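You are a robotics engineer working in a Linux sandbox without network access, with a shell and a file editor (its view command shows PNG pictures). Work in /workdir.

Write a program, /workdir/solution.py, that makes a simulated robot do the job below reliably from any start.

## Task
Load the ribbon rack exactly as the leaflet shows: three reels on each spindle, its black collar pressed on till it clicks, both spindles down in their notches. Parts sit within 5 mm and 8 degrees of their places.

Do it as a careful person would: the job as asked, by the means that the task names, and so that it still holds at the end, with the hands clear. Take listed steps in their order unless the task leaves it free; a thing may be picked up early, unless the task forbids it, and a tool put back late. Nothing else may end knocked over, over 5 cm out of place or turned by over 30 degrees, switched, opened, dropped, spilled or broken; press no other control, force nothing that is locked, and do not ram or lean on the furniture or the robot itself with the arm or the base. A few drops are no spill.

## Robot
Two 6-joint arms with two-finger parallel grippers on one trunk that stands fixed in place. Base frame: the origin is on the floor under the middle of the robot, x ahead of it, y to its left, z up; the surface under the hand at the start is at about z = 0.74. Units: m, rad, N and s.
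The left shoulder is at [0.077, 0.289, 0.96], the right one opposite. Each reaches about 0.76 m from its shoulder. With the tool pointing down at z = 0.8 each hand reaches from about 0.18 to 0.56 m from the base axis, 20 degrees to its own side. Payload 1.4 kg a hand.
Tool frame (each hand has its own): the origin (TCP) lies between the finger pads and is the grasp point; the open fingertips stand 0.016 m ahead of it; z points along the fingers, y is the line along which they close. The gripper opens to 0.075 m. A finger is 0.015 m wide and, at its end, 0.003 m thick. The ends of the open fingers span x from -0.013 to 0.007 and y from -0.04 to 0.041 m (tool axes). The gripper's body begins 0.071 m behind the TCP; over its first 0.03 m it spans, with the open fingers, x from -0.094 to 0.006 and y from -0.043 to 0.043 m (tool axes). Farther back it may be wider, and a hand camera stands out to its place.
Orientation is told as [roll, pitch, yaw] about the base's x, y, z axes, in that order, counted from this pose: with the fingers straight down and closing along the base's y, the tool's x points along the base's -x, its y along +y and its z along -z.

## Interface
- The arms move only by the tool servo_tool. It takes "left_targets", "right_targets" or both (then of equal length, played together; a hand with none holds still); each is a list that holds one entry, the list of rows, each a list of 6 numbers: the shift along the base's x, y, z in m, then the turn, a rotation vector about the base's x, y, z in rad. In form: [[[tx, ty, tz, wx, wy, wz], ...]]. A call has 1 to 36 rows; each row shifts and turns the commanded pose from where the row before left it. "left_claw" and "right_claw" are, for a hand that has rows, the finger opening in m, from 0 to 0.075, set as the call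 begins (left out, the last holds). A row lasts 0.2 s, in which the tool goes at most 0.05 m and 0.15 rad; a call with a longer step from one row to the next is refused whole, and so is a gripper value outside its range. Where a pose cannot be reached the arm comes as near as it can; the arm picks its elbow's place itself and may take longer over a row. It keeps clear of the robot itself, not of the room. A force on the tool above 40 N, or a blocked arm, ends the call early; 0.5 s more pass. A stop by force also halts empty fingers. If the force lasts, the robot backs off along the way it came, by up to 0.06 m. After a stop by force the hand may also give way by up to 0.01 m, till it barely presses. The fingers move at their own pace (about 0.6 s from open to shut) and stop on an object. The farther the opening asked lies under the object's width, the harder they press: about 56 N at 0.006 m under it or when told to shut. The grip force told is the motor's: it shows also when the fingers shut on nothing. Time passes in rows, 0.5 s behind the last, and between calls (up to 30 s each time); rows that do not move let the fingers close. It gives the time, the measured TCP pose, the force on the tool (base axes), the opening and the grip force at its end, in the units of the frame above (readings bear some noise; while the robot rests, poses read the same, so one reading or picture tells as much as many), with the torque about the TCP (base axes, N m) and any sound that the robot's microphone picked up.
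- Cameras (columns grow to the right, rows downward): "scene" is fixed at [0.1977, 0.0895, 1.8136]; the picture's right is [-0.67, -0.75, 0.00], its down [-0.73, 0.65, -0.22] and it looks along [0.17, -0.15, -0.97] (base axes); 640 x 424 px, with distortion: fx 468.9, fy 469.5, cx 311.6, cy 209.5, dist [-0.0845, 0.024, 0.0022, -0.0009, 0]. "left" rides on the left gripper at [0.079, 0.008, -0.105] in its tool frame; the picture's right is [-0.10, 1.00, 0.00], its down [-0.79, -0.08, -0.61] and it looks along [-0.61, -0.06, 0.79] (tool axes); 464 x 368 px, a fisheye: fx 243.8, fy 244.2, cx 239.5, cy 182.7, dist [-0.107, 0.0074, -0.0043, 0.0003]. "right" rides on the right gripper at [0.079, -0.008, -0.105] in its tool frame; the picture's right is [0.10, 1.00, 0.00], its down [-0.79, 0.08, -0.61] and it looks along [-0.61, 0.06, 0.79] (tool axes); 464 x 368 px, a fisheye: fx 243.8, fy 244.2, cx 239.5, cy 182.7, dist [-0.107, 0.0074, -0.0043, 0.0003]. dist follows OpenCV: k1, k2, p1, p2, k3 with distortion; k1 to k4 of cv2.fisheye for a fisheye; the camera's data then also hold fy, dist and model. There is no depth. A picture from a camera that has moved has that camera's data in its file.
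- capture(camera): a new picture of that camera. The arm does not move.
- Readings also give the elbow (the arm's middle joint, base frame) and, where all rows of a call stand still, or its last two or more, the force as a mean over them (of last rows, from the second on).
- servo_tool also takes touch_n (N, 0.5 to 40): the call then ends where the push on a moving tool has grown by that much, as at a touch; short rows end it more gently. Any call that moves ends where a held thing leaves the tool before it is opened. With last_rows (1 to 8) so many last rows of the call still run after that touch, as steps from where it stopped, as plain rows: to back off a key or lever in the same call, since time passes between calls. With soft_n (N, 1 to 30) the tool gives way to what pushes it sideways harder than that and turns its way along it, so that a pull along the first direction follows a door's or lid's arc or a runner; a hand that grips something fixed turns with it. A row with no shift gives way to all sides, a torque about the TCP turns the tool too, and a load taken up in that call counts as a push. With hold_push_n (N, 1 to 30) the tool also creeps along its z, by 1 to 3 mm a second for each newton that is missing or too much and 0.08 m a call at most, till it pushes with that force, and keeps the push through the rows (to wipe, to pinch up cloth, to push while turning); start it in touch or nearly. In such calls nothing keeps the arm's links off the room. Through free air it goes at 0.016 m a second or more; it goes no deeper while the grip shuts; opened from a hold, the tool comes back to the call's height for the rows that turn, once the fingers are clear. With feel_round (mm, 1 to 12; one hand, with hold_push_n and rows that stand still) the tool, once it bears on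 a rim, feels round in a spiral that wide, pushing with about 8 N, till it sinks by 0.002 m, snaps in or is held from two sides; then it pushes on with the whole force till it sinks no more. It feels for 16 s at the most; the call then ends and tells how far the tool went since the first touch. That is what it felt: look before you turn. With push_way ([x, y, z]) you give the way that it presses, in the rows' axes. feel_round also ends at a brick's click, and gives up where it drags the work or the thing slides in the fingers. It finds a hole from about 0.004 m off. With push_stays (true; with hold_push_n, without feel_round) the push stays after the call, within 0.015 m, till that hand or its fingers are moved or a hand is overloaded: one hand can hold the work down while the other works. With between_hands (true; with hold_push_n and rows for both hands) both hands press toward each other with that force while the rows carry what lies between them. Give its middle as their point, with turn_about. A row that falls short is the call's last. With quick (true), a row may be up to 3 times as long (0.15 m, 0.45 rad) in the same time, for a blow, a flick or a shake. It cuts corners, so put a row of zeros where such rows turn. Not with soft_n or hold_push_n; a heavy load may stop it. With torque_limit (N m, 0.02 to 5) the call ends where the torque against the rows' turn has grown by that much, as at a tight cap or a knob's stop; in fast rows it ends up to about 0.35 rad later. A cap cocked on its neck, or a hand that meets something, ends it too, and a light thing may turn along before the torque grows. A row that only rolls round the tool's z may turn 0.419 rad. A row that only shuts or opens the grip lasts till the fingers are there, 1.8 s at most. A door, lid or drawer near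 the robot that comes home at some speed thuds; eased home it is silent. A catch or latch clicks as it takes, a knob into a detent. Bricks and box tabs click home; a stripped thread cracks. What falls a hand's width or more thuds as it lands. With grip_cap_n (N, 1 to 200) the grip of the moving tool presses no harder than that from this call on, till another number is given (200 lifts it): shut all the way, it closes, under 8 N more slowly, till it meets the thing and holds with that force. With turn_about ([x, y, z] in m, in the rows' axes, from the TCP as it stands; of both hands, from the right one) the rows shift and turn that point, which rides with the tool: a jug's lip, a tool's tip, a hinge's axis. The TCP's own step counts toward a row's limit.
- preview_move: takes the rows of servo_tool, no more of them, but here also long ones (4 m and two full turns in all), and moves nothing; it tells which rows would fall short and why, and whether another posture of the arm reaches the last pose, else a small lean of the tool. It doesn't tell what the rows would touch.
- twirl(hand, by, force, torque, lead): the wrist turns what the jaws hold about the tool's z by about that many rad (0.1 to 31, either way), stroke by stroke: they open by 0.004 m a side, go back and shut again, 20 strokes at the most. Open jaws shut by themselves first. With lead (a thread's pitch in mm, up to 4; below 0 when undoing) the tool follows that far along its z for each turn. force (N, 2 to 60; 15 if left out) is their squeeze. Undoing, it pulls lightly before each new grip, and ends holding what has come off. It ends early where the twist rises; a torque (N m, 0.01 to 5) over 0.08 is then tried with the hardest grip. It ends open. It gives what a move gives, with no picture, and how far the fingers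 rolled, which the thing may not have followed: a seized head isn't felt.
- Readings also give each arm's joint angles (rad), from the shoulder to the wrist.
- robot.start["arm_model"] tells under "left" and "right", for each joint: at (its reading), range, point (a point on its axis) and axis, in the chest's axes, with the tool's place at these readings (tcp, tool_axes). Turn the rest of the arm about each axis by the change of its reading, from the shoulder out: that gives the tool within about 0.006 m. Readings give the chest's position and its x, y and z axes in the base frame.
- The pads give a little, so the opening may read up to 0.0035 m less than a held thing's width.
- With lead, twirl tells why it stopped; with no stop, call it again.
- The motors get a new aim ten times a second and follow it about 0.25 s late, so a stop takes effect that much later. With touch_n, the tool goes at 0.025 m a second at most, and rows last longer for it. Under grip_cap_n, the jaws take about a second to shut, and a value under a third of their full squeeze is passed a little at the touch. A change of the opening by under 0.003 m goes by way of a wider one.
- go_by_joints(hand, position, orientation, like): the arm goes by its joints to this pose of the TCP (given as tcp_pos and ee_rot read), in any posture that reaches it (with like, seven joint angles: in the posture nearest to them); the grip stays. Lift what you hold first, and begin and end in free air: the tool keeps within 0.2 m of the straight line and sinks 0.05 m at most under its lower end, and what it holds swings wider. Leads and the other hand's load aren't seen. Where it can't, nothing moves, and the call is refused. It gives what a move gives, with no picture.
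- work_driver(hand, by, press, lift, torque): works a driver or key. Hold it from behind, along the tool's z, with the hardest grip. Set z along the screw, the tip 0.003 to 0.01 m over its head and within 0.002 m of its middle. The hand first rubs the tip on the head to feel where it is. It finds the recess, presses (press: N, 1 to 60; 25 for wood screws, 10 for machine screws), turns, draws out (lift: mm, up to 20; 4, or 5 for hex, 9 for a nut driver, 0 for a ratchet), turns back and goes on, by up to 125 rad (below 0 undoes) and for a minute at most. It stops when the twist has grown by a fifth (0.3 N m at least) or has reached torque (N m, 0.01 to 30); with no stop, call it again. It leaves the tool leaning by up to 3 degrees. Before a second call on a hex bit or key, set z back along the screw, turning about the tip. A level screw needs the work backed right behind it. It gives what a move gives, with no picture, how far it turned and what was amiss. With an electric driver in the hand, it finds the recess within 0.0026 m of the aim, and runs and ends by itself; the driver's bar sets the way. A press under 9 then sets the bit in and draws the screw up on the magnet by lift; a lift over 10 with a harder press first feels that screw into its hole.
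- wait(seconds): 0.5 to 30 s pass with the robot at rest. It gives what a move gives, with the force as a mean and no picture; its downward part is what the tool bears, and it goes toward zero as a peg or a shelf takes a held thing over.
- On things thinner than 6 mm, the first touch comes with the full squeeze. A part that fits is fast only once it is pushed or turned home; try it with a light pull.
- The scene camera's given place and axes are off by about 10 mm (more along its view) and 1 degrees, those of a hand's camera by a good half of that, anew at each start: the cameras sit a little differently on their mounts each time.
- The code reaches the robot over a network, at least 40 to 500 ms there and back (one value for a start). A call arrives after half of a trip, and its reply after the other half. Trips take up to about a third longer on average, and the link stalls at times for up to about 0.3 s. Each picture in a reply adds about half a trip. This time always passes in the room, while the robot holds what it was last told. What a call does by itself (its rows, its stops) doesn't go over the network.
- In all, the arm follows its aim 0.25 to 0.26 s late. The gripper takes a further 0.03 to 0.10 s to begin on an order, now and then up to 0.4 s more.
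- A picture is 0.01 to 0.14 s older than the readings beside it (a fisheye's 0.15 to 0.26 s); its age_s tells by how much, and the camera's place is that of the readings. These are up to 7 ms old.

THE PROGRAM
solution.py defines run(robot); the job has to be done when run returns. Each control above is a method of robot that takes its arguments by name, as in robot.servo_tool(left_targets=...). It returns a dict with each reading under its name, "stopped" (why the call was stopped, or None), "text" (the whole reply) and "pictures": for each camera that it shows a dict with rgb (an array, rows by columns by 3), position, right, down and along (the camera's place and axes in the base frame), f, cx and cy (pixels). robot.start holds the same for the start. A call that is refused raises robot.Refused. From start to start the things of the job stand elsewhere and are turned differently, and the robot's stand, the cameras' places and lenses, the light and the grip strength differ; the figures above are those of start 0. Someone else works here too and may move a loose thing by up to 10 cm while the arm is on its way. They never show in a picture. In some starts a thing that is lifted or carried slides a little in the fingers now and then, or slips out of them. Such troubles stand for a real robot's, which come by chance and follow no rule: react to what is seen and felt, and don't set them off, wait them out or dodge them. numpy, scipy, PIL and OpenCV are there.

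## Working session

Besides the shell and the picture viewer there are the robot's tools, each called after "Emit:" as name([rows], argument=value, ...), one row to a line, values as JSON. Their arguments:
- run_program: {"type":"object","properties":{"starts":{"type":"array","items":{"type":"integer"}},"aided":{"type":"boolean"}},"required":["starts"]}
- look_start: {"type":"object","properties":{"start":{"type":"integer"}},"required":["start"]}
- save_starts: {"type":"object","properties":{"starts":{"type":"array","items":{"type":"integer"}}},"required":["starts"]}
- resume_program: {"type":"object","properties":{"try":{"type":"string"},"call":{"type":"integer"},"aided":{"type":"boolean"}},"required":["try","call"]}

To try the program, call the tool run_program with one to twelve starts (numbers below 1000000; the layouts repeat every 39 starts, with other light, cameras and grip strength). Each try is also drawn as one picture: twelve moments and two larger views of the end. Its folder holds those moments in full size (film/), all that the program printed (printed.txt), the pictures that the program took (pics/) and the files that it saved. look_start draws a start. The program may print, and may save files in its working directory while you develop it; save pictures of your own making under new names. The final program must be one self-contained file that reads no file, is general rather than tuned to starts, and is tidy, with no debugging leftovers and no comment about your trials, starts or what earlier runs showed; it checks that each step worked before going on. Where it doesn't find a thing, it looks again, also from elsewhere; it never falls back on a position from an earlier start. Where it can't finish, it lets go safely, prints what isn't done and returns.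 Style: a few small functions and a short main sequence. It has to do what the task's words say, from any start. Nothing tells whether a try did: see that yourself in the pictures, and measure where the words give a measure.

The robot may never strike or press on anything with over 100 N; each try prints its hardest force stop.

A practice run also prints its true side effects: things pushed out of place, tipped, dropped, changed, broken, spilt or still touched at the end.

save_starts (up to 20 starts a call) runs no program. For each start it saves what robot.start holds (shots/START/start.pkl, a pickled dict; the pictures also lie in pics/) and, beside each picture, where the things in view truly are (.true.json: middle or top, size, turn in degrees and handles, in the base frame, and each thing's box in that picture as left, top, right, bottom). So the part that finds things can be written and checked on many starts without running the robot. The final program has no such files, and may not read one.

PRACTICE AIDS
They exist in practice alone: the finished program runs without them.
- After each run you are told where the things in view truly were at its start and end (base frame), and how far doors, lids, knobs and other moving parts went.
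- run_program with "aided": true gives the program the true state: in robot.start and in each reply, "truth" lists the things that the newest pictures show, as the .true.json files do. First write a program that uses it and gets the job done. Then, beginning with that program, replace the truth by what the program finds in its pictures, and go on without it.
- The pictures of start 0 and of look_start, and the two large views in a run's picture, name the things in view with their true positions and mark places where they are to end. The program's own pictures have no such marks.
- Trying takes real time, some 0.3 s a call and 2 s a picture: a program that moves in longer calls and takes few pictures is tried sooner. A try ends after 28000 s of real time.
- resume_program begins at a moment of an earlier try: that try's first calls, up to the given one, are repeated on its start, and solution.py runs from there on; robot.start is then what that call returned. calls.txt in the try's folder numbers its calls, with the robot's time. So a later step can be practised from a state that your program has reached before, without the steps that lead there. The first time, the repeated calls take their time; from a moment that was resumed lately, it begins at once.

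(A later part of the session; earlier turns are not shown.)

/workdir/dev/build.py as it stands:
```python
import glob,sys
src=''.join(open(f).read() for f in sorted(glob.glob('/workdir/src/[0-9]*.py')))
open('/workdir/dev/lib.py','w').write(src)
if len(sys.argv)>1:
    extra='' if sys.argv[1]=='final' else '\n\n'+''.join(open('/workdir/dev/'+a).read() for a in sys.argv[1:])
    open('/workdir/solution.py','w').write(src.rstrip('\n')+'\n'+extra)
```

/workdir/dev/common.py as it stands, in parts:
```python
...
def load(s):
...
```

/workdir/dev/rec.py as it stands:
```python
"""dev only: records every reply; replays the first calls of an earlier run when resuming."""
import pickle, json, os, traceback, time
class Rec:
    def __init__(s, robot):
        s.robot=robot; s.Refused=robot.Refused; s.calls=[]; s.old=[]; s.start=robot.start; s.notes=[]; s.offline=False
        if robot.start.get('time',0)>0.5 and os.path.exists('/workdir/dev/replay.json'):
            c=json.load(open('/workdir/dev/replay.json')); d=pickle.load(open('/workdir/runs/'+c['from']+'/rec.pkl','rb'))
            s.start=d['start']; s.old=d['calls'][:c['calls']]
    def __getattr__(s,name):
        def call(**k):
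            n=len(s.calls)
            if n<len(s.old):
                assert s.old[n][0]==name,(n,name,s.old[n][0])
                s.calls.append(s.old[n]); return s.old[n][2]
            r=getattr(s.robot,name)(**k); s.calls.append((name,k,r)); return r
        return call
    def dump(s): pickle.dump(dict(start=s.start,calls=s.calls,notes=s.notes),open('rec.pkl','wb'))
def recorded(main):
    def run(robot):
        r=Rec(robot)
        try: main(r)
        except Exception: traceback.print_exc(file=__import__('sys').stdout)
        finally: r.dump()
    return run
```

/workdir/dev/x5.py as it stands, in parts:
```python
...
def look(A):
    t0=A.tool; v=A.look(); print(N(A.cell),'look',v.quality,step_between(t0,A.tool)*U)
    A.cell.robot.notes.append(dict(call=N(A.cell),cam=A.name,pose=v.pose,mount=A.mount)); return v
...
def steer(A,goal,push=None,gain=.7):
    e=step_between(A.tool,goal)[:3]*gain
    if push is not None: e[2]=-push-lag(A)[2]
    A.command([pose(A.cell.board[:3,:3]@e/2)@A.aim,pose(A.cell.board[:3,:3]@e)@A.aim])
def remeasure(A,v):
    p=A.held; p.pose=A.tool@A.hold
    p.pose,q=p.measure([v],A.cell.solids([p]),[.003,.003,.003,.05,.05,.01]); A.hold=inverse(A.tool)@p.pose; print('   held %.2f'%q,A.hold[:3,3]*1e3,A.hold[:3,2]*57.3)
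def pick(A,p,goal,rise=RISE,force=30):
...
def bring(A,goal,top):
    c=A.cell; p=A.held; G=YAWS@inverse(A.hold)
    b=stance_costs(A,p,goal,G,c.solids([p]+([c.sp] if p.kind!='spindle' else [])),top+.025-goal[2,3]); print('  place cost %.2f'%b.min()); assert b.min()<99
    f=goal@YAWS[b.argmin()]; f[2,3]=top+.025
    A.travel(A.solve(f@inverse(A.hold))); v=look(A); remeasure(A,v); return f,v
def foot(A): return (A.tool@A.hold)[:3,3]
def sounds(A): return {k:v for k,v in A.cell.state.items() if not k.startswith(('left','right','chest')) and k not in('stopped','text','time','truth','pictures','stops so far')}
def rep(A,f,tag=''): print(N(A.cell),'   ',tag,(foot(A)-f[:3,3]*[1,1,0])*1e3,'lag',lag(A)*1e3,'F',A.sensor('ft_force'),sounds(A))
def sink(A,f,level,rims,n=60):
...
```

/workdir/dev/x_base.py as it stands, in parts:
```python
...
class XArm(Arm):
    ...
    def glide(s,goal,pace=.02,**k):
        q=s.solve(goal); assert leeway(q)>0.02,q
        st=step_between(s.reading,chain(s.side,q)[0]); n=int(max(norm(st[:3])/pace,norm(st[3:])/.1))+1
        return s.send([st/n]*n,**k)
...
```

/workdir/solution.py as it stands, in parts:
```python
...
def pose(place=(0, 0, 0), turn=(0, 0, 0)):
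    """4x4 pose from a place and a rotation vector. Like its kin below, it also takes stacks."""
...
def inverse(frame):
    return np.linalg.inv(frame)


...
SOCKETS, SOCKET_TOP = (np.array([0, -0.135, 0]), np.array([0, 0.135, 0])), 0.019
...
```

Emit:
run_program(starts=[0], aided=true)

```text
start 0: the program ran to its end; ended at 12 s after 6 calls; force stops 0; side effects: none; picture: runs/010_start0/film.png
truly, at the start (base frame, m): wooden spindle middle [0.572, -0.164, 0.813], turned -146.0 degrees; red ribbon reel middle [0.511, -0.248, 0.76], turned -153.0 degrees; white ribbon reel middle [0.349, 0.089, 0.76], turned -21.0 degrees; green ribbon reel middle [0.435, 0.333, 0.751], turned 128.0 degrees; wooden spindle middle [0.296, 0.01, 0.813], turned -131.0 degrees; blue ribbon reel middle [0.295, -0.322, 0.76], turned -165.0 degrees; yellow ribbon reel middle [0.486, 0.22, 0.76], turned -112.0 degrees; pink ribbon reel middle [0.6, -0.339, 0.758], turned -66.0 degrees; black collar middle [0.328, -0.055, 0.755], turned -161.0 degrees; black collar middle [0.415, -0.233, 0.755], turned -88.0 degrees; ribbon rack middle [0.46, -0.065, 0.796], turned -90.0 degrees; ribbon project board middle [0.44, -0.065, 0.754], turned -90.0 degrees
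truly, at the end (base frame, m): wooden spindle middle [0.572, -0.164, 0.813], turned -146.0 degrees; red ribbon reel middle [0.511, -0.248, 0.76], turned -153.0 degrees; white ribbon reel middle [0.349, 0.089, 0.76], turned -21.0 degrees; green ribbon reel middle [0.435, 0.333, 0.751], turned 128.0 degrees; wooden spindle middle [0.296, 0.01, 0.813], turned -131.0 degrees; blue ribbon reel middle [0.295, -0.322, 0.76], turned -165.0 degrees; yellow ribbon reel middle [0.486, 0.22, 0.76], turned -112.0 degrees; pink ribbon reel middle [0.6, -0.339, 0.758], turned -66.0 degrees; black collar middle [0.328, -0.055, 0.755], turned -161.0 degrees; black collar middle [0.415, -0.233, 0.755], turned -88.0 degrees; ribbon rack middle [0.46, -0.065, 0.796], turned -90.0 degrees; ribbon project board middle [0.44, -0.065, 0.754], turned -90.0 degrees; ribbon leaflet middle [0.737, 0.032, 0.873], turned -94.0 degrees
4 look (np.int64(631), 840) [ 7.5 -8.9  0.  -1.3 -1.6  4.4]
6 look (np.int64(819), 1076) [-0.8 -0.4 -1.1 -0.2  0.3  0.1]
Traceback (most recent call last):
  File "/workdir/dev/rec.py", line 21, in run
    try: main(r)
         ~~~~^^^
  File "solution.py", line 907, in main
    pick(R,sp,S,.045); f,v=bring(R,S,.019); print(sink(R,f,.003,[.019])); release(R); sp.pose=S
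    ~~~~^^^^^^^^^^^^^
  File "solution.py", line 864, in pick
    a=stance_costs(A,p,p.pose,G,c.solids([p])); b=stance_costs(A,p,goal,G,c.solids([p]+([c.sp] if p.kind!='spindle' else [])),rise)
  File "solution.py", line 740, in stance_costs
    joints = arm.solve(np.array([tools, standoff(tools, 0.025), standoff(tools, 0.055), pose(rise * Z) @ tools]))
  File "solution.py", line 621, in solve
    joints = joint_angles(self.side, goals)
  File "solution.py", line 553, in joint_angles
    local = pose(turn=-heading[..., None] * Z) @ tool
            ~~~~^^^^^^^^^^^^^^^^^^^^^^^^^^^^^^
  File "solution.py", line 26, in pose
    matrix[..., :3, :3] = Rotation.from_rotvec(np.array(turn, float)).as_matrix()
                          ~~~~~~~~~~~~~~~~~~~~^^^^^^^^^^^^^^^^^^^^^^^
  File "scipy/spatial/transform/_rotation.pyx", line 1280, in scipy.spatial.transform._rotation.Rotation.from_rotvec
ValueError: Expected `rot_vec` to have shape (3,) or (N, 3), got (4, 816, 3)
```

```bash
cd /workdir; cut -c1-150 runs/010_start0/printed.txt | head -150
```

```text
4 look (np.int64(631), 840) [ 7.5 -8.9  0.  -1.3 -1.6  4.4]
6 look (np.int64(819), 1076) [-0.8 -0.4 -1.1 -0.2  0.3  0.1]
Traceback (most recent call last):
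  File "/workdir/dev/rec.py", line 21, in run
    try: main(r)
         ~~~~^^^
  File "solution.py", line 907, in main
    pick(R,sp,S,.045); f,v=bring(R,S,.019); print(sink(R,f,.003,[.019])); release(R); sp.pose=S
    ~~~~^^^^^^^^^^^^^
  File "solution.py", line 864, in pick
    a=stance_costs(A,p,p.pose,G,c.solids([p])); b=stance_costs(A,p,goal,G,c.solids([p]+([c.sp] if p.kind!='spindle' else [])),rise)
  File "solution.py", line 740, in stance_costs
    joints = arm.solve(np.array([tools, standoff(tools, 0.025), standoff(tools, 0.055), pose(rise * Z) @ tools]))
  File "solution.py", line 621, in solve
    joints = joint_angles(self.side, goals)
  File "solution.py", line 553, in joint_angles
    local = pose(turn=-heading[..., None] * Z) @ tool
            ~~~~^^^^^^^^^^^^^^^^^^^^^^^^^^^^^^
  File "solution.py", line 26, in pose
    matrix[..., :3, :3] = Rotation.from_rotvec(np.array(turn, float)).as_matrix()
                          ~~~~~~~~~~~~~~~~~~~~^^^^^^^^^^^^^^^^^^^^^^^
  File "scipy/spatial/transform/_rotation.pyx", line 1280, in scipy.spatial.transform._rotation.Rotation.from_rotvec
ValueError: Expected `rot_vec` to have shape (3,) or (N, 3), got (4, 816, 3)
```

```bash
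cd /workdir; python3 - <<'E'
p='src/01_geometry.py'; s=open(p).read()
s=s.replace("""    matrix[..., :3, :3] = Rotation.from_rotvec(np.array(turn, float)).as_matrix()
""","""    matrix.reshape(-1, 4, 4)[:, :3, :3] = Rotation.from_rotvec(1.0 * turn.reshape(-1, 3)).as_matrix()
""")
open(p,'w').write(s)
E
cat > dev/fake.py <<'E'
"""offline: replay recorded calls then stop at the first live call"""
import pickle,sys,glob,json,importlib.util,os
run,n=int(sys.argv[1]),int(sys.argv[2]) if len(sys.argv)>2 else 10**6
d=glob.glob('/workdir/runs/%03d_*'%run)[0]
R=pickle.load(open(d+'/rec.pkl','rb'))
class Stop(BaseException): pass
class Fake:
    Refused=RuntimeError
    def __init__(s): s.start=R['start']; s.k=0
    def __getattr__(s,name):
        def call(**k):
            if s.k>=min(n,len(R['calls'])): print('END OF RECORD at',s.k,name); raise Stop
            c=R['calls'][s.k]; s.k+=1
            if c[0]!=name: print('DIVERGED at',s.k,name,c[0]); raise Stop
            return c[2]
        return call
os.makedirs('/tmp/fake',exist_ok=True); os.chdir('/tmp/fake')
spec=importlib.util.spec_from_file_location('solution','/workdir/solution.py'); m=importlib.util.module_from_spec(spec); spec.loader.exec_module(m)
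try: m.run(Fake())
except Stop: pass
E
python3 dev/build.py x_base.py x5.py; time python3 dev/fake.py 10
```

```text
4 look (np.int64(631), 840) [ 7.5 -8.9  0.  -1.3 -1.6  4.4]
6 look (np.int64(819), 1076) [-0.8 -0.4 -1.1 -0.2  0.3  0.1]
pick spindle 10 1 cost 0.13 t 2.6
END OF RECORD at 6 servo_tool
real	0m9.148s
user	0m8.279s
sys	0m0.536s
```

Emit:
run_program(starts=[0], aided=true)

```text
start 0: the program ran to its end; ended at 699 s after 278 calls; force stops 0; side effects: ribbon collar0 is still touched; picture: runs/011_start0/film.png
truly, at the start (base frame, m): wooden spindle middle [0.572, -0.164, 0.813], turned -146.0 degrees; red ribbon reel middle [0.511, -0.248, 0.76], turned -153.0 degrees; white ribbon reel middle [0.349, 0.089, 0.76], turned -21.0 degrees; green ribbon reel middle [0.435, 0.333, 0.751], turned 128.0 degrees; wooden spindle middle [0.296, 0.01, 0.813], turned -131.0 degrees; blue ribbon reel middle [0.295, -0.322, 0.76], turned -165.0 degrees; yellow ribbon reel middle [0.486, 0.22, 0.76], turned -112.0 degrees; pink ribbon reel middle [0.6, -0.339, 0.758], turned -66.0 degrees; black collar middle [0.328, -0.055, 0.755], turned -161.0 degrees; black collar middle [0.415, -0.233, 0.755], turned -88.0 degrees; ribbon rack middle [0.46, -0.065, 0.796], turned -90.0 degrees; ribbon project board middle [0.44, -0.065, 0.754], turned -90.0 degrees
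truly, at the end (base frame, m): wooden spindle middle [0.44, -0.2, 0.814], turned -147.0 degrees; red ribbon reel middle [0.44, -0.2, 0.791], turned -135.0 degrees; white ribbon reel middle [0.349, 0.089, 0.76], turned -21.0 degrees; green ribbon reel middle [0.435, 0.333, 0.751], turned 128.0 degrees; wooden spindle middle [0.296, 0.01, 0.813], turned -131.0 degrees; blue ribbon reel middle [0.441, -0.199, 0.813], turned -108.0 degrees; yellow ribbon reel middle [0.486, 0.22, 0.76], turned -112.0 degrees; pink ribbon reel middle [0.375, -0.208, 0.76], turned -109.0 degrees; black collar middle [0.44, -0.2, 0.86], turned -178.0 degrees; black collar middle [0.415, -0.233, 0.755], turned -88.0 degrees; ribbon rack middle [0.46, -0.065, 0.796], turned -90.0 degrees; ribbon project board middle [0.44, -0.065, 0.754], turned -90.0 degrees; ribbon leaflet middle [0.737, 0.032, 0.873], turned -94.0 degrees
9] lag [-7.1 -3.5 -7.3] F [-0.1  0.4  1.3] {}
239     shuttle [  4.1   3.7 126.4] lag [-8.7 -4.9 -7.7] F [1.3 1.  1.6] {}
240     shuttle [  1.5   2.2 126.1] lag [-6.1 -3.6 -7.4] F [-0.7 -0.3  1. ] {}
241     shuttle [  3.3   2.6 126.3] lag [-7.9 -3.9 -7.7] F [ 0.  -0.1  2.2] {}
242     shuttle [  3.6   2.6 126.3] lag [-8.2 -4.  -7.6] F [0.6 1.6 1.4] {}
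243     shuttle [  1.5   1.8 126.1] lag [-6.1 -3.3 -7.4] F [-1.7 -1.   1.2] {}
244     shuttle [  4.5   2.6 126.4] lag [-9.1 -4.  -7.8] F [2.7 0.5 1.7] {}
245     shuttle [  1.    1.8 126. ] lag [-5.6 -3.3 -7.4] F [-1.   0.4  2.1] {}
246     shuttle [  2.4   2.  126.1] lag [-7.  -3.2 -7.5] F [ 3.1 -1.1  1.6] {}
247     shuttle [  4.3   3.3 126.4] lag [-8.9 -4.6 -7.7] F [1.9 0.2 1.6] {}
248     shuttle [  1.8   1.9 126. ] lag [-6.4 -3.4 -7.4] F [-3.7 -0.9  1.3] {}
249     shuttle [  5.    2.1 126.3] lag [-9.6 -3.4 -7.7] F [ 1.6 -0.6  2.1] {}
250     shuttle [  3.8   2.5 126.2] lag [-8.4 -4.  -7.5] F [-1.8  0.9  3. ] {}
251     shuttle [  1.8   1.9 126. ] lag [-6.5 -3.1 -7.4] F [-1.9 -1.4  1.4] {}
252     shuttle [  4.9   3.2 126.7] lag [-9.5 -4.4 -8. ] F [ 2.7 -0.2  1.9] {}
253     shuttle [  1.    2.8 126.2] lag [-5.6 -4.2 -7.5] F [-2.6 -0.8  1.3] {}
254     shuttle [  3.8   2.7 126.4] lag [-8.4 -3.9 -7.7] F [ 1.  -0.2  2.4] {}
255     shuttle [  3.9   3.5 126.6] lag [-8.4 -4.9 -7.8] F [0.1 1.2 0.6] {}
256     shuttle [  2.1   1.8 125.8] lag [-6.7 -3.2 -7.1] F [-2.1 -1.1  0.7] {}
False
pick collar 4 2 cost 0.12 t 1.8
262 look (np.int64(560), 771) [ 1.   1.4 -0.  -0.1 -0.1 -0.1]
  found 0.95 [-0.3  0.1  0.5 -0.2  0.5 -0. ]
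  gripped 0.0302 [ 0.5 -0.2  1.   0.1  0.1 -0. ]
268 look (np.int64(443), 608) [-0.2 -0.2 -0.8 -0.1 -0.1  0.1]
   held 0.72 [-2.6  0.  17.2] [-10.5  -0.5 -56.3]
  place cost 0.01
270 look (np.int64(849), 1119) [-0.3  1.1  0.1  0.1  0.   0.1]
   held 0.82 [-3.1  0.2 17.9] [-10.4  -0.3 -56.3]
  tip 0.39 [  0.3   0.6 128.4]
COLLAR at call 270
271      [  1.2   1.4 136. ] lag [-0.4 -3.3 -2.9] F [1.7 0.1 0.5] {}
272      [  0.2   0.8 131.8] lag [-0.1 -3.7 -2.3] F [1.7 0.8 1.9] {}
273      [  0.5   0.1 130.5] lag [-0.5 -3.7 -2.9] F [-0.1  0.4  1. ] {}
274      [ -0.2   0.3 128.8] lag [-0.1 -4.  -3.2] F [ 0.  -0.9  0.1] {}
275      [  0.9  -0.3 127.1] lag [-0.9 -3.7 -3.5] F [-0.7  0.9 -0.5] {}
276      [ -1.2  -1.  123.1] lag [ 0.6 -2.9 -1.6] F [0.3 0.7 1.1] {}
277      [  0.2   0.7 104.3] lag [ 0.2 -3.8 -1.9] F [8.4 2.3 0.6] {}
True
278 look (np.int64(840), 1094) [ 0.1 -1.2 -0.5  0.   0.1 -0.1]
```

```bash
cd /workdir; cut -c1-150 runs/011_start0/printed.txt | head -130
```

```text
4 look (np.int64(634), 841) [ 7.3 -8.3 -0.6 -1.3 -1.5  4.4]
6 look (np.int64(830), 1079) [-0.4 -2.8 -0.3 -0.1  0.3 -0.2]
pick spindle 10 1 cost 0.13 t 2.4
9 look (np.int64(470), 595) [-1.2  1.5 -1.3 -0.  -0.2  0.2]
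  found 0.80 [-0.2 -0.  -0.6  0.2 -0.1 -0. ]
  gripped 0.0091 [ 1.  -0.5  2.9  0.1  0.1  0. ]
15 look (np.int64(473), 554) [-0.3  0.1 -1.1 -0.1  0.   0. ]
   held 0.62 [19.4  1.  71.1] [-20.2  -0.8 -53.6]
  place cost 0.04
17 look (np.int64(849), 1092) [-0.3 -1.1  0.6  0.  -0.1 -0.2]
   held 0.75 [20.1  0.3 69.4] [-19.7  -0.1 -53.8]
18      [-0.6 -1.  28.7] lag [ 1.2 -1.2 -2.6] F [ 0.1 -0.8  0.7] {}
19      [ 1.5 -1.4 22.7] lag [ 0.3 -0.5 -2.3] F [4.1 1.7 0.4] {}
20      [ 1.8 -0.4 21.5] lag [-0.2 -0.9 -3. ] F [ 0.2 -0.7  0.6] {}
21      [ 1.6 -0.3 19.8] lag [-0.4 -1.1 -3.3] F [-0.1  0.6  2.5] {}
22      [ 2.2 -1.  19.7] lag [-1.2 -0.6 -5.2] F [5.7 1.2 3.4] {}
23      [ 1.8  0.2 19.7] lag [-1.5 -1.4 -7.2] F [1.5 0.8 4.7] {}
24     shuttle [ 3.2  0.4 20. ] lag [-2.3 -1.4 -7.4] F [2.3 1.1 4.3] {}
25     shuttle [ 3.4 -0.5 19.5] lag [-2.4 -0.7 -6.9] F [-2.1 -0.4  3.7] {}
26     shuttle [ 3.3  0.2 19.6] lag [-2.2 -1.1 -7. ] F [-3.7 -1.4  2.9] {}
27     shuttle [ 3.7  0.3 19.7] lag [-2.9 -1.2 -7.1] F [ 1.8 -0.5  4.4] {}
28     shuttle [ 3.5  0.8 19.5] lag [-2.3 -2.  -6.8] F [-9.3 -3.7  3.2] {}
29     shuttle [ 3.6  0.8 19.8] lag [-2.6 -1.3 -7.2] F [-1.7 -1.4  2.3] {}
30     shuttle [ 4.5 -0.6 20. ] lag [-3.4 -0.7 -7.4] F [3.3 1.7 3.8] {}
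31     shuttle [ 4.6  0.2 19.7] lag [-3.1 -1.3 -7. ] F [-2.8 -0.5  3.1] {}
32     shuttle [ 4.9  0.1 19.9] lag [-4.1 -1.3 -7.3] F [3.1 1.5 4.4] {}
33     shuttle [ 4.9 -0.2 19.9] lag [-3.8 -1.2 -7.3] F [2.1 0.3 3.4] {}
34     shuttle [ 4.5  1.1 19.6] lag [-3.3 -1.8 -7. ] F [-5.3 -1.6  3. ] {}
35     shuttle [ 5.1  0.7 19.7] lag [-4.2 -1.6 -7.1] F [2.  0.7 4.7] {}
36     shuttle [ 5.1  0.5 19.6] lag [-3.4 -1.5 -6.9] F [-3.1 -0.9  2.3] {}
37     shuttle [ 5.1  0.8 19.8] lag [-3.8 -1.6 -7.2] F [0.5 0.4 3.2] {}
38     shuttle [ 5.2 -0.  19.8] lag [-4.  -1.4 -7.1] F [-0.8  0.9  3.4] {}
39     shuttle [ 5.4  0.3 19.8] lag [-3.6 -1.4 -7. ] F [-3.5 -0.9  2.5] {}
40     shuttle [ 5.7  0.1 19.6] lag [-4.5 -1.3 -7. ] F [1.3 0.2 3.4] {}
41     shuttle [ 5.8 -0.2 19.5] lag [-4.  -0.9 -6.8] F [-2.6  0.1  3.1] {}
42     shuttle [ 5.5  1.3 19.5] lag [-4.2 -1.8 -6.9] F [-1.2 -1.   2.3] {}
43     shuttle [ 5.8  0.6 19.6] lag [-4.8 -1.7 -7. ] F [2.  0.1 4.2] {}
44     shuttle [ 6.   0.5 19.6] lag [-4.1 -1.3 -6.8] F [-2.9  0.   2.8] {}
45     shuttle [ 6.1  1.2 19.8] lag [-5.  -2.1 -7.2] F [2.1 0.1 4.1] {}
46     shuttle [ 6.5 -0.2 19.6] lag [-5.1 -1.1 -6.9] F [-2.1  0.3  3.1] {}
47     shuttle [ 6.3  1.  19.8] lag [-4.3 -1.8 -7. ] F [-1.7 -1.   2.1] {}
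48     shuttle [ 6.6  0.7 19.7] lag [-5.3 -1.7 -7.1] F [2.4 0.1 3.9] {}
49     shuttle [ 6.6 -0.3 19.6] lag [-4.9 -0.6 -6.9] F [-8.  -1.2  2.4] {}
50     shuttle [ 6.6  1.1 19.7] lag [-5.  -1.8 -7. ] F [-1.5 -0.5  1.9] {}
51     shuttle [ 7.2  0.  19.9] lag [-5.7 -1.2 -7.2] F [2.2 1.5 3.5] {}
52     shuttle [ 7.3  0.4 19.6] lag [-5.1 -1.4 -6.8] F [-2.4 -0.9  2.3] {}
53     shuttle [ 7.3  1.1 19.9] lag [-5.8 -1.9 -7.2] F [2.8 0.9 3.7] {}
54     shuttle [ 7.4  0.2 19.8] lag [-5.7 -1.5 -7. ] F [0.1 1.2 2.3] {}
55     shuttle [ 7.3  1.3 19.7] lag [-5.4 -2.  -7. ] F [-0.4  0.3  2.5] {}
56     shuttle [ 7.7  0.8 19.9] lag [-6.2 -1.6 -7.2] F [2.4 0.5 4.5] {}
57     shuttle [ 7.4  0.8 19.7] lag [-5.3 -1.5 -6.9] F [-3.2 -1.   2. ] {}
58     shuttle [ 7.2  1.7 19.8] lag [-5.6 -2.4 -7.1] F [2.8 0.8 2.2] {}
59     shuttle [ 7.6  0.6 19.8] lag [-5.9 -1.6 -7.1] F [-1.   0.1  2.8] {}
60     shuttle [ 7.5  1.1 19.7] lag [-5.5 -1.9 -6.9] F [-3.9 -0.7  2.9] {}
61     shuttle [ 7.6  1.6 19.7] lag [-6.  -2.5 -7. ] F [2.2 0.8 3.4] {}
62     shuttle [ 7.7  1.  19.7] lag [-5.4 -1.9 -6.9] F [-2.2 -0.7  1.1] {}
63     shuttle [ 7.6  1.5 19.7] lag [-5.7 -2.1 -6.9] F [ 0.1 -0.7  2.4] {}
64     shuttle [ 8.1  0.5 19.7] lag [-6.4 -1.6 -7. ] F [2.9 1.  3.5] {}
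65     shuttle [ 7.8  1.  19.7] lag [-5.6 -2.  -6.9] F [-2.9 -1.   2.1] {}
66     shuttle [ 7.9  2.  19.7] lag [-6.4 -2.9 -7. ] F [6.  1.7 4. ] {}
67     shuttle [ 8.3  0.5 19.6] lag [-6.4 -1.7 -6.8] F [1.5 0.6 4.1] {}
68     shuttle [ 8.1  1.2 19.6] lag [-6.1 -1.8 -6.8] F [-2.7 -1.1  2.3] {}
69     shuttle [ 8.4  0.9 19.8] lag [-6.8 -1.7 -7.1] F [2.2 1.6 4.1] {}
70     shuttle [ 8.2  1.2 19.7] lag [-6.1 -1.9 -6.9] F [-2.7 -0.7  0.6] {}
71     shuttle [ 8.2  1.5 19.7] lag [-6.4 -2.  -7. ] F [-0.8 -0.6  2.4] {}
72     shuttle [ 8.4  0.6 19.8] lag [-6.5 -1.8 -7. ] F [1.4 1.1 2. ] {}
73     shuttle [ 8.1  2.  19.5] lag [-5.8 -2.8 -6.7] F [-6.9 -2.4  2.3] {}
74     shuttle [ 8.6  1.  20. ] lag [-6.8 -2.  -7.3] F [6.8 0.8 2.4] {}
75     shuttle [ 8.4  1.  19.6] lag [-6.3 -2.2 -6.8] F [-2.2  0.4  2.6] {}
76     shuttle [ 8.   2.3 19.7] lag [-5.9 -2.7 -6.9] F [-1.2 -0.3  2.5] {}
77     shuttle [ 8.4  1.3 19.8] lag [-6.8 -2.1 -7.1] F [ 1.9 -0.1  3.7] {}
False
pick red 3 1 cost 0.06 t 1.3
83 look (np.int64(553), 783) [-0.3  1.5  0.5 -0.1 -0.1  0.1]
  found 0.97 [-0.1 -0.1  0.3 -0.1 -0.6  0. ]
  gripped 0.0521 [-0.  -0.6  2.   0.   0.3 -0.1]
89 look (np.int64(407), 584) [-0.2 -1.5 -1.5  0.   0.1 -0.2]
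   held 0.53 [-0.1 -0.7 15.5] [ -9.3   1.5 -56.5]
  place cost 0.04
91 look (np.int64(785), 993) [ 0.2 -0.7  0.6 -0.1 -0.   0. ]
   held 0.56 [ 0.3 -0.2 16. ] [-11.    0.5 -56.2]
  tip 0.36 [  0.6  -0.9 128.2]
92      [ 16.1   4.2 146.1] lag [-15.5  -3.9 -10.8] F [10.7  2.   7.4] {}
93     shuttle [  9.7   0.7 147.2] lag [ -9.2  -0.7 -11.9] F [3.1 1.6 5.5] {}
94     shuttle [ 10.1   2.  147. ] lag [ -9.6  -1.9 -11.7] F [2.2 0.1 5.3] {}
95     shuttle [  7.7   1.5 146.8] lag [ -7.3  -1.5 -11.5] F [-8.8 -3.3  3. ] {}
96     shuttle [ 11.3   1.6 146.7] lag [-10.8  -1.5 -11.4] F [4.5 0.7 6.3] {}
97     shuttle [  6.8   2.1 147. ] lag [ -6.4  -2.2 -11.7] F [-2.5 -0.9  2.5] {}
98     shuttle [  8.2   0.8 146.8] lag [ -7.8  -0.9 -11.5] F [-0.9  0.   3.1] {}
99     shuttle [ 10.8   3.2 146.8] lag [-10.3  -3.1 -11.5] F [4.9 2.5 5.8] {}
100     shuttle [  7.9   1.7 146.8] lag [ -7.4  -1.7 -11.5] F [-4.6 -0.9  2.3] {}
101     shuttle [ 10.3   2.5 146.9] lag [ -9.8  -2.4 -11.6] F [3.3 1.8 5.7] {}
102     shuttle [  9.1   3.8 146.8] lag [ -8.6  -3.8 -11.5] F [-0.1  0.3  3.4] {}
103     shuttle [  8.2   0.2 146.9] lag [ -7.6  -0.3 -11.6] F [-3.2 -0.7  2.2] {}
104     shuttle [ 11.2   2.2 146.8] lag [-10.7  -2.1 -11.5] F [ 3.3 -0.3  4.9] {}
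105     shuttle [  7.6   1.5 146.7] lag [ -7.2  -1.5 -11.4] F [-2.5 -0.3  3.2] {}
106     shuttle [ 10.3   1.7 146.7] lag [ -9.8  -1.6 -11.4] F [2.2 0.  4.9] {}
107     shuttle [  8.4   3.7 146.9] lag [ -8.   -3.7 -11.6] F [ 0.4 -0.3  4.3] {}
108     shuttle [  8.5   2.3 146.7] lag [ -8.   -2.3 -11.4] F [-2.1 -0.3  3.4] {}
109     shuttle [ 11.5   1.7 146.7] lag [-10.9  -1.6 -11.4] F [7.3 2.4 6.3] {}
110     shuttle [  7.6   2.9 146.7] lag [ -7.1  -2.9 -11.4] F [-3.8 -1.1  2.5] {}
111     shuttle [  9.1   1.6 146.7] lag [ -8.6  -1.6 -11.4] F [0.8 0.4 4.7] {}
112     shuttle [ 11.4   3.  146.4] lag [-10.9  -2.9 -11.1] F [2.3 0.1 5.6] {}
113     shuttle [  8.1   2.5 146.6] lag [ -7.6  -2.5 -11.3] F [-2.  -0.8  2.4] {}
114     shuttle [ 10.5   1.8 146.1] lag [-10.   -1.7 -10.8] F [3.2 0.3 4.9] {}
115     shuttle [  0.5   2.  136.7] lag [-0.6 -2.4 -1.7] F [-0.3 -0.3  0.8] {}
116      [ -2.   -1.1 131.9] lag [ 1.2 -0.8 -1.2] F [1.7 0.4 1.3] {}
117      [ -0.8  -0.5 130.8] lag [ 1.1 -0.7 -2.1] F [-1.2 -0.5  0.1] {}
118      [  0.5  -0.  129.8] lag [ 0.1 -0.8 -3.1] F [ 0.1 -0.8  2. ] {}
119      [  0.4  -0.  128.2] lag [-0.5 -0.8 -3.5] F [-0.1 -0.2  0.2] {}
120      [ -0.5  -0.3 126. ] lag [-0.2 -0.6 -3.3] F [ 0.6 -0.2  0.9] {}
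121      [ -1.    0.9 123.7] lag [ 0.4 -1.6 -3. ] F [4.7 1.2 2.6] {}
122      [ -0.5   0.1 103.3] lag [ 0.3 -1.4 -2.5] F [1.  0.9 1. ] {}
123      [ -0.9  -0.2 101.2] lag [ 0.7 -1.2 -2.4] F [1.9 0.5 1. ] {}
124      [-0.5  0.3 99.8] lag [ 0.5 -1.6 -3. ] F [-1.3  0.3 -0.2] {}
125      [-0.2 -0.7 99.8] lag [ 0.2 -0.9 -5. ] F [-0.3  0.9  2.7] {}
126      [-0.3 -0.3 99.7] lag [ 0.1 -0.8 -6.9] F [ 1.2 -0.4  4.1] {}
127     shuttle [ 0.4  0.  99.9] lag [-0.5 -1.1 -7.1] F [-5.  -1.5  2.1] {}
128     shuttle [  0.2  -0.1 100.1] lag [-0.4 -1.  -7.3] F [2.6 0.9 3.7] {}
129     shuttle [-0.2  0.1 99.9] lag [ 0.2 -1.2 -7.1] F [-4.1 -0.8  2. ] {}
130     shuttle [  1.   -0.1 100.1] lag [-1.  -1.  -7.3] F [ 2.9 -0.9  2.5] {}
131     shuttle [ 0.4  0.6 99.9] lag [-0.5 -1.7 -7.1] F [3.3 0.5 4.4] {}
132     shuttle [ 0.2 -0.6 99.7] lag [-0.3 -0.5 -6.9] F [-5.9 -0.6  0.9] {}
133     shuttle [-0.   0.2 99.8] lag [-0.1 -1.3 -7. ] F [1.6 0.8 3.6] {}
134     shuttle [ 0.3 -0.4 99.6] lag [-0.4 -0.7 -6.8] F [-1.1 -0.4  3.8] {}
135     shuttle [ 0.7  0.2 99.7] lag [-0.8 -1.3 -6.9] F [-3.5 -1.4  1.6] {}
136     shuttle [  0.8   0.2 100. ] lag [-0.9 -1.3 -7.2] F [3.3 1.1 4. ] {}
137     shuttle [ 0.3  0.3 99.7] lag [-0.3 -1.3 -6.9] F [-3.6 -1.4  2.6] {}
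138     shuttle [  1.2  -0.4 100.1] lag [-1.3 -0.7 -7.3] F [1.1 0.2 3.3] {}
139     shuttle [ 0.4  0.8 99.7] lag [-0.5 -1.8 -6.9] F [-2.   0.1  3.6] {}
```

```bash
cd /workdir; cut -c1-120 runs/011_start0/printed.txt | sed -n '131,260p' | awk '/shuttle/{n++; if(n%6!=1) next} {print}'; python3 dev/show.py 11 0.8 5 15-280
```

```text
140     shuttle [ 0.2  0.6 99.5] lag [-0.3 -1.6 -6.7] F [-3.1 -2.3  3.3] {}
146     shuttle [ 0.6 -0.4 99.9] lag [-0.8 -0.7 -7.1] F [3.4 1.5 3.7] {}
150      [-1.   0.2 92.6] lag [ 2.4 -0.4 -1.9] F [-2.9 -0.9  0.5] {}
151      [ 1.1  0.1 72.8] lag [ 0.7 -0.4 -2. ] F [-0.1 -0.2  2.4] {}
False
pick blue 3 22 cost 0.09 t 1.3
157 look (np.int64(507), 719) [ 0.2  0.4  0.5 -0.1  0.3 -0.1]
  found 0.94 [-0.1  0.5  0.4 -0.4 -0.1  0. ]
  gripped 0.0517 [ 0.8  0.8  1.9 -0.1 -0.  -0.1]
163 look (np.int64(397), 566) [-0.1  0.3 -0.4 -0.1  0.   0.1]
   held 0.56 [-1.4  0.5 18.2] [ -9.2  -0.9 -56.6]
  place cost 0.04
165 look (np.int64(780), 985) [ 0.   0.2  0.3  0.  -0.1 -0.1]
   held 0.57 [-0.1 -0.1 17.2] [-10.7   0.3 -56.3]
  tip 0.86 [ -0.6  -0.1 129.1]
166      [ -0.1  -0.1 138. ] lag [ 0.8 -1.5 -3.4] F [3.2 1.1 1.7] {}
167      [ -0.4   0.7 132.1] lag [ 1.1 -2.6 -3. ] F [-0.8 -0.1  1.4] {}
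168      [ -0.2  -0.5 129.7] lag [ 1.1 -2.3 -2.6] F [ 0.3 -0.4  0.2] {}
169      [  0.2   0.7 128.2] lag [ 0.7 -3.6 -3.1] F [-5.5 -1.7  0.6] {}
170      [  0.1  -0.8 126.3] lag [ 0.6 -3.  -3.2] F [ 0.7 -0.3  1.7] {}
171      [  0.1  -1.1 123.7] lag [ 0.5 -2.5 -2.6] F [7.7 3.3 1.4] {}
172      [  0.3  -0.7 103.4] lag [ 0.1 -2.6 -2.3] F [0.3 1.  0.6] {}
173      [  0.    0.4 101.4] lag [ 0.  -3.6 -2.3] F [-8.  -3.2 -0.5] {}
174      [ 0.2 -1.6 99.3] lag [-0.2 -2.3 -2.2] F [1.  1.8 1.1] {}
175      [-0.  -1.7 97.7] lag [-0.2 -1.5 -2.6] F [8.  3.6 1.3] {}
176      [-1.1 -0.4 95.7] lag [ 0.8 -2.1 -2.6] F [1.7 1.  0.3] {}
177      [-0.1 -0.3 94.1] lag [ 0.5 -2.3 -3. ] F [0.3 0.2 0.7] {}
178      [-0.7 -0.2 73.9] lag [ 1.  -2.6 -2.8] F [0.9 1.2 1.5] {}
179      [ 0.5 -0.8 54.1] lag [ 0.3 -2.3 -2.4] F [0.9 0.7 2.6] {}
True
pick pink 6 0 cost 0.72 t 0.8
185 look (np.int64(279), 306) [-1.1  1.6  0.3  0.   0.   0.2]
  found 0.73 [ 1.   0.1 -0.6  0.1 -1.1 -0. ]
  gripped 0.0529 [ 0.9  0.1  0.3 -0.1 -0.6  0. ]
194 look (np.int64(250), 255) [-0.4 -2.2 -1.2 -0.   0.1 -0.2]
   held 0.44 [-0.   0.2 19.3] [-36.3   0.2 -44.3]
  place cost 0.12
196 look (np.int64(664), 865) [ 0.  -0.7 -0.   0.  -0.1  0.1]
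   held 0.37 [-6.9  0.2 27.2] [-35.5   0.4 -44.9]
  tip 0.61 [ -0.6  -0.5 128.9]
197      [  2.5   2.3 133.9] lag [ 1.3 -2.5  1.3] F [5.8 1.2 1.4] {}
198      [  1.    1.2 131.2] lag [ 1.3 -3.   2. ] F [2.1 0.2 0.3] {}
199      [ -0.2   0.3 129. ] lag [ 1.9 -2.9  2.2] F [ 2.4  1.3 -1.2] {}
200      [ -0.    0.3 128.6] lag [ 2.  -2.9  0.6] F [ 0.8  0.4 -0.3] {}
201      [  1.    1.5 128.1] lag [ 1.3 -4.2 -0.7] F [-6.3 -1.3 -1.2] {}
202      [  1.8  -2.  127.1] lag [ 0.1 -1.7 -1.7] F [1.1 1.1 1.8] {}
203      [  1.6  -1.8 126.3] lag [-0.8 -0.5 -2.8] F [0.6 1.  1.8] {}
204      [  3.2   0.2 126.5] lag [-3.1 -1.  -4.8] F [-0.3 -0.6  1.5] {}
205      [  5.1   1.  126.4] lag [-6.8 -1.8 -6.4] F [1.1 0.  2.4] {}
206      [  3.4   0.9 126.5] lag [-8.  -2.2 -8. ] F [3.5 0.9 2.2] {}
209     shuttle [  1.7   0.3 126.1] lag [-6.2 -1.8 -7.4] F [-8.2 -3.2  0.8] {}
215     shuttle [  5.4   1.7 126.3] lag [-10.   -3.   -7.6] F [ 1.4 -0.2  2.8] {}
221     shuttle [  3.4   2.6 126.4] lag [-8.  -4.  -7.7] F [1.1 0.1 1.5] {}
227     shuttle [  2.1   2.1 126.2] lag [-6.7 -3.4 -7.5] F [-2.  -0.5  1.3] {}
233     shuttle [  2.5   2.2 126. ] lag [-7.2 -3.4 -7.4] F [-0.6 -0.3  1.4] {}
239     shuttle [  4.1   3.7 126.4] lag [-8.7 -4.9 -7.7] F [1.3 1.  1.6] {}
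245     shuttle [  1.    1.8 126. ] lag [-5.6 -3.3 -7.4] F [-1.   0.4  2.1] {}
251     shuttle [  1.8   1.9 126. ] lag [-6.5 -3.1 -7.4] F [-1.9 -1.4  1.4] {}
False
pick collar 4 2 cost 0.12 t 1.8
262 look (np.int64(560), 771) [ 1.   1.4 -0.  -0.1 -0.1 -0.1]
  found 0.95 [-0.3  0.1  0.5 -0.2  0.5 -0. ]
  gripped 0.0302 [ 0.5 -0.2  1.   0.1  0.1 -0. ]
268 look (np.int64(443), 608) [-0.2 -0.2 -0.8 -0.1 -0.1  0.1]
   held 0.72 [-2.6  0.  17.2] [-10.5  -0.5 -56.3]
  place cost 0.01
270 look (np.int64(849), 1119) [-0.3  1.1  0.1  0.1  0.   0.1]
   held 0.82 [-3.1  0.2 17.9] [-10.4  -0.3 -56.3]
  tip 0.39 [  0.3   0.6 128.4]
COLLAR at call 270
271      [  1.2   1.4 136. ] lag [-0.4 -3.3 -2.9] F [1.7 0.1 0.5] {}
272      [  0.2   0.8 131.8] lag [-0.1 -3.7 -2.3] F [1.7 0.8 1.9] {}
273      [  0.5   0.1 130.5] lag [-0.5 -3.7 -2.9] F [-0.1  0.4  1. ] {}
274      [ -0.2   0.3 128.8] lag [-0.1 -4.  -3.2] F [ 0.  -0.9  0.1] {}
275      [  0.9  -0.3 127.1] lag [-0.9 -3.7 -3.5] F [-0.7  0.9 -0.5] {}
276      [ -1.2  -1.  123.1] lag [ 0.6 -2.9 -1.6] F [0.3 0.7 1.1] {}
277      [  0.2   0.7 104.3] lag [ 0.2 -3.8 -1.9] F [8.4 2.3 0.6] {}
True
278 look (np.int64(840), 1094) [ 0.1 -1.2 -0.5  0.   0.1 -0.1]
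```

View /workdir/view/m.png

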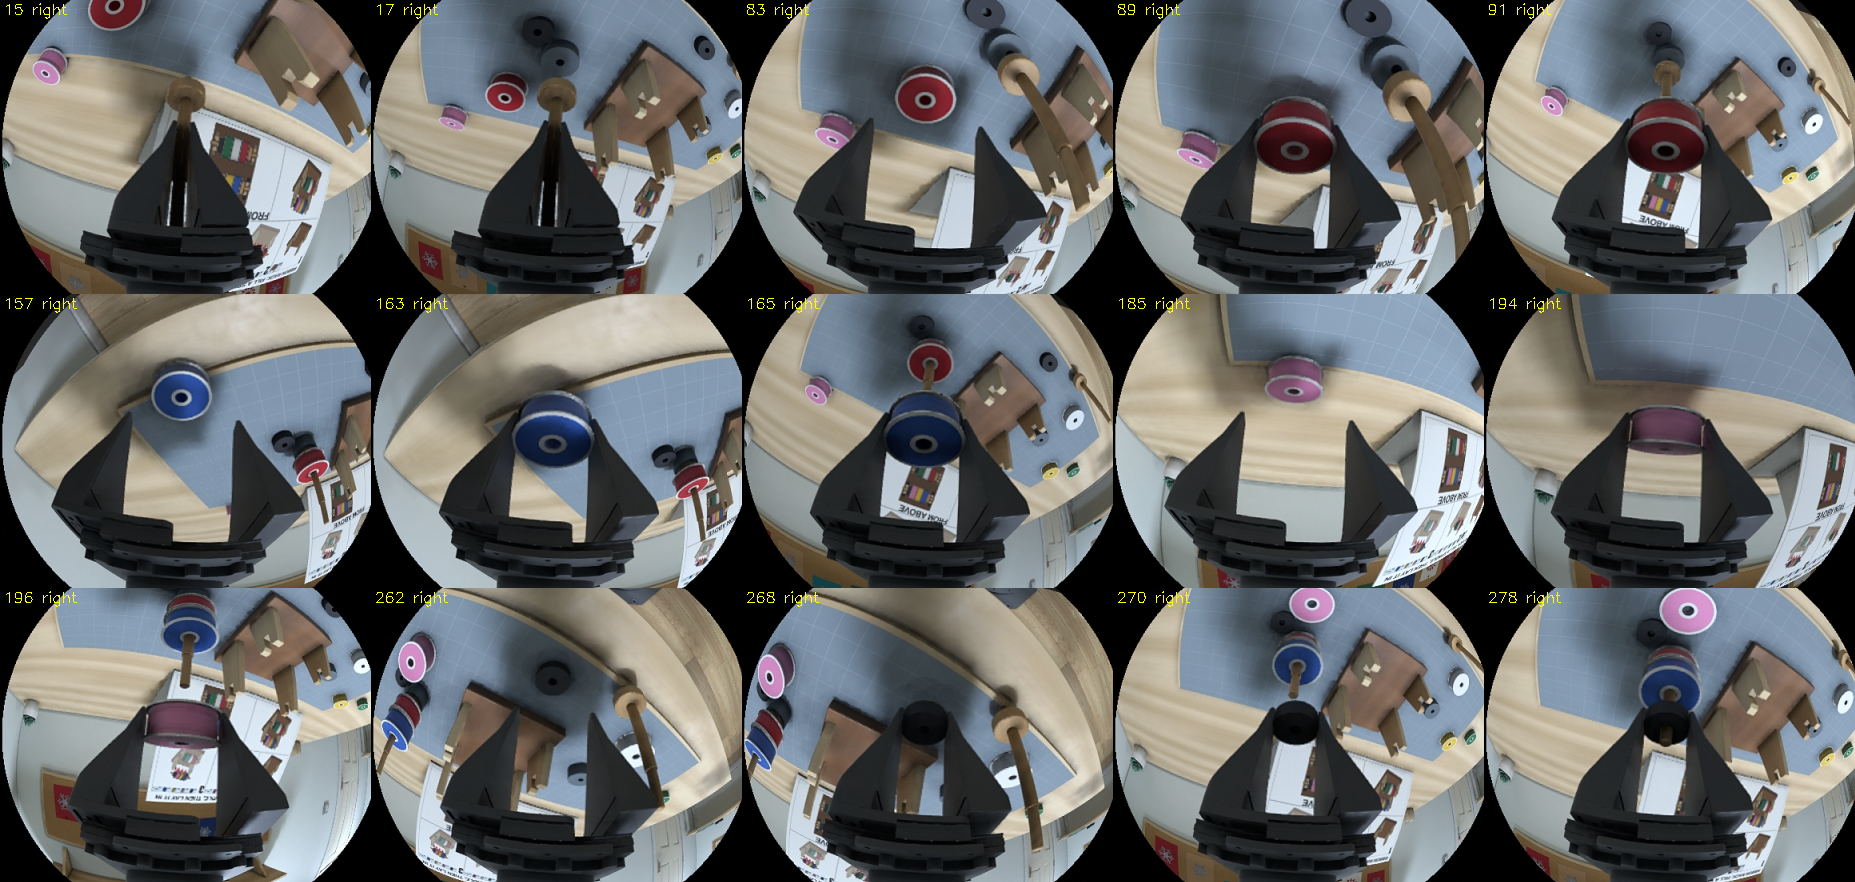

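```bash
cd /workdir
python3 - <<'E'
s=open('dev/x5.py').read()
a=s.index("    pick(R,sp,S,.045)")
s=s[:a]+'''    pick(R,sp,S,.045); f,v=bring(R,S,.019)
    def goto(off,z):
        g=pose(np.r_[off,z]*1e-3+SOCKETS[0]-f[:3,3])@f@inverse(R.hold); R.glide(g,.01); steer(R,g); rep(R,f,'hover')
    for off,rad,push in (((2,0),5,8),((-2,1.5),5,8),((0,-3),6,5),((1,1),3,5),((3,2),8,10)):
        goto(off,32); goto(off,22)
        t0=c.state['time']; feel(R,rad,push); rep(R,f,'felt %.1fs'%(c.state['time']-t0))
        R.glide(pose((.03-foot(R)[2])*Z)@R.tool,.01); rep(R,f,'up')
    remeasure(R,look(R))
def feel(A,rad,push,n=1):
    c=A.cell; c.state=c.robot.servo_tool(**{A.name+'_targets':[[[0.]*6]*n]},hold_push_n=push,feel_round=rad,push_way=[0,0,-1])
    print('\\n'.join(l for l in c.state['text'].split('\\n') if not l.startswith(('left','right','chest','time')))[:600]); A.aim=A.reading
run=recorded(main)
'''
s=s.replace("rep(R,f,","rep(R,f,").replace(",sounds(A))",")")
open('dev/x6.py','w').write(s)
E
echo '{"from":"011_start0","calls":17}' > dev/replay.json; python3 dev/build.py x_base.py x6.py
```

```text
(no output)
```

Emit:
resume_program(try="011_start0", call=17, aided=true)

```text
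start 0: the program ran to its end; ended at 138 s after 31 calls; force stops 0; side effects: ribbon spindle0 is still touched; picture: runs/012_start0/film.png
truly, at the start (base frame, m): wooden spindle middle [0.572, -0.164, 0.813], turned -146.0 degrees; red ribbon reel middle [0.511, -0.248, 0.76], turned -153.0 degrees; white ribbon reel middle [0.349, 0.089, 0.76], turned -21.0 degrees; green ribbon reel middle [0.435, 0.333, 0.751], turned 128.0 degrees; wooden spindle middle [0.296, 0.01, 0.813], turned -131.0 degrees; blue ribbon reel middle [0.295, -0.322, 0.76], turned -165.0 degrees; yellow ribbon reel middle [0.486, 0.22, 0.76], turned -112.0 degrees; pink ribbon reel middle [0.6, -0.339, 0.758], turned -66.0 degrees; black collar middle [0.328, -0.055, 0.755], turned -161.0 degrees; black collar middle [0.415, -0.233, 0.755], turned -88.0 degrees; ribbon rack middle [0.46, -0.065, 0.796], turned -90.0 degrees; ribbon project board middle [0.44, -0.065, 0.754], turned -90.0 degrees
truly, at the end (base frame, m): wooden spindle middle [0.418, -0.207, 0.822], turned -108.0 degrees; red ribbon reel middle [0.511, -0.248, 0.76], turned -153.0 degrees; white ribbon reel middle [0.349, 0.089, 0.76], turned -21.0 degrees; green ribbon reel middle [0.435, 0.333, 0.751], turned 128.0 degrees; wooden spindle middle [0.296, 0.01, 0.813], turned -131.0 degrees; blue ribbon reel middle [0.295, -0.322, 0.76], turned -165.0 degrees; yellow ribbon reel middle [0.486, 0.22, 0.76], turned -112.0 degrees; pink ribbon reel middle [0.601, -0.339, 0.758], turned -66.0 degrees; black collar middle [0.328, -0.055, 0.755], turned -161.0 degrees; black collar middle [0.416, -0.235, 0.755], turned -86.0 degrees; ribbon rack middle [0.46, -0.065, 0.796], turned -90.0 degrees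; ribbon project board middle [0.44, -0.065, 0.754], turned -90.0 degrees; ribbon leaflet middle [0.737, 0.032, 0.873], turned -94.0 degrees
64(634), 841) [ 7.3 -8.3 -0.6 -1.3 -1.5  4.4]
6 look (np.int64(830), 1079) [-0.4 -2.8 -0.3 -0.1  0.3 -0.2]
pick spindle 10 1 cost 0.13 t 2.2
9 look (np.int64(470), 595) [-1.2  1.5 -1.3 -0.  -0.2  0.2]
  found 0.80 [-0.2 -0.  -0.6  0.2 -0.1 -0. ]
  gripped 0.0091 [ 1.  -0.5  2.9  0.1  0.1  0. ]
15 look (np.int64(473), 554) [-0.3  0.1 -1.1 -0.1  0.   0. ]
   held 0.62 [19.4  1.  71.1] [-20.2  -0.8 -53.6]
  place cost 0.04
17 look (np.int64(849), 1092) [-0.3 -1.1  0.6  0.  -0.1 -0.2]
   held 0.75 [20.1  0.3 69.4] [-19.7  -0.1 -53.8]
19     hover [ 1.  -1.  31.5] lag [ 2.4  0.9 -0.3] F [0.9 1.5 0. ]
21     hover [ 1.7 -0.6 22.9] lag [ 0.3  0.4 -3. ] F [-0.7 -0.5  0.5]
the right tool went since the first touch: [0.0143, 0.0038, -0.0026]
22     felt 3.6s [24.1  5.7 17. ] lag [0. 0. 0.] F [5.6 1.4 6.4]
23     up [16.8  3.8 16.3] lag [ 5.8  1.3 13.4] F [1.7 0.1 0.5]
25     hover [-16.9  -2.5  24.6] lag [20.8  5.3 19.6] F [-3.7 -0.3 -0.7]
27     hover [-14.7  -1.9  14. ] lag [20.9  5.  20.3] F [-4.7 -0.9 -0.1]
the right tool went since the first touch: [0.0143, 0.0039, -0.005]
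28     felt 4.6s [ 5.8  2.8 -2.4] lag [0. 0. 0.] F [3.1 0.9 7.1]
29     up [-21.1  -2.9   7.1] lag [21.1  3.5 22.7] F [-0.6 -0.2 -3.4]
31     hover [-10.5  -5.7  27.5] lag [19.5  2.6 19.2] F [-6.3 -0.1 -0.5]
33     hover [-12.1  -5.5  16.3] lag [20.8  3.3 18.4] F [-5.8 -1.4 -0.3]
the right tool went since the first touch: [0.0151, 0.0079, -0.0229]
stopped in row 1 (right hand): it sank and bears again, or is held from two sides; the commanded pose is now the measured one
34     felt 9.4s [  9.5   5.8 -34.3] lag [0. 0. 0.] F [ 0.6 -0.1 -0.8]
35     up [ 3.7  4.  23.3] lag [4.5 1.3 6.6] F [ 0.   0.3 -1.6]
37     hover [-3.1  0.4 29.2] lag [5.2 0.6 5.7] F [-0.5 -0.1 -0.3]
39     hover [-2.5  0.5 20. ] lag [4.4 1.5 1.6] F [-7.2 -2.1 -0.4]
the right tool went since the first touch: [0.0009, 0.0001, 0.0]
40     felt 21.3s [  6.9   3.6 -35.6] lag [0. 0. 0.] F [-5.3 -1.3 10.7]
41     up [-22.4  -2.6   5.5] lag [23.3  3.8 23.7] F [-2.9 -0.8 -2. ]
43     hover [-8.2 -0.2 25. ] lag [20.8  2.8 19.6] F [-4.   0.   0.2]
45     hover [-9.3 -0.5 15.7] lag [21.3  4.5 20.3] F [-3.3 -0.6 -0.2]
the right tool went since the first touch: [0.0001, -0.0007, 0.0002]
46     felt 20.9s [ -4.2   0.6 -36.3] lag [0. 0. 0.] F [ 0.2  0.6 11.9]
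47     up [-22.7  -9.    2. ] lag [15.4  7.1 28. ] F [-0.8 -0.2 -1.8]
48 look (np.int64(800), 1025) [-0.8  2.3 -0.7 -0.   0.2  0.2]
   held 0.19 [18.9  1.4 66.3] [-17.6  -1.2 -54.5]
```

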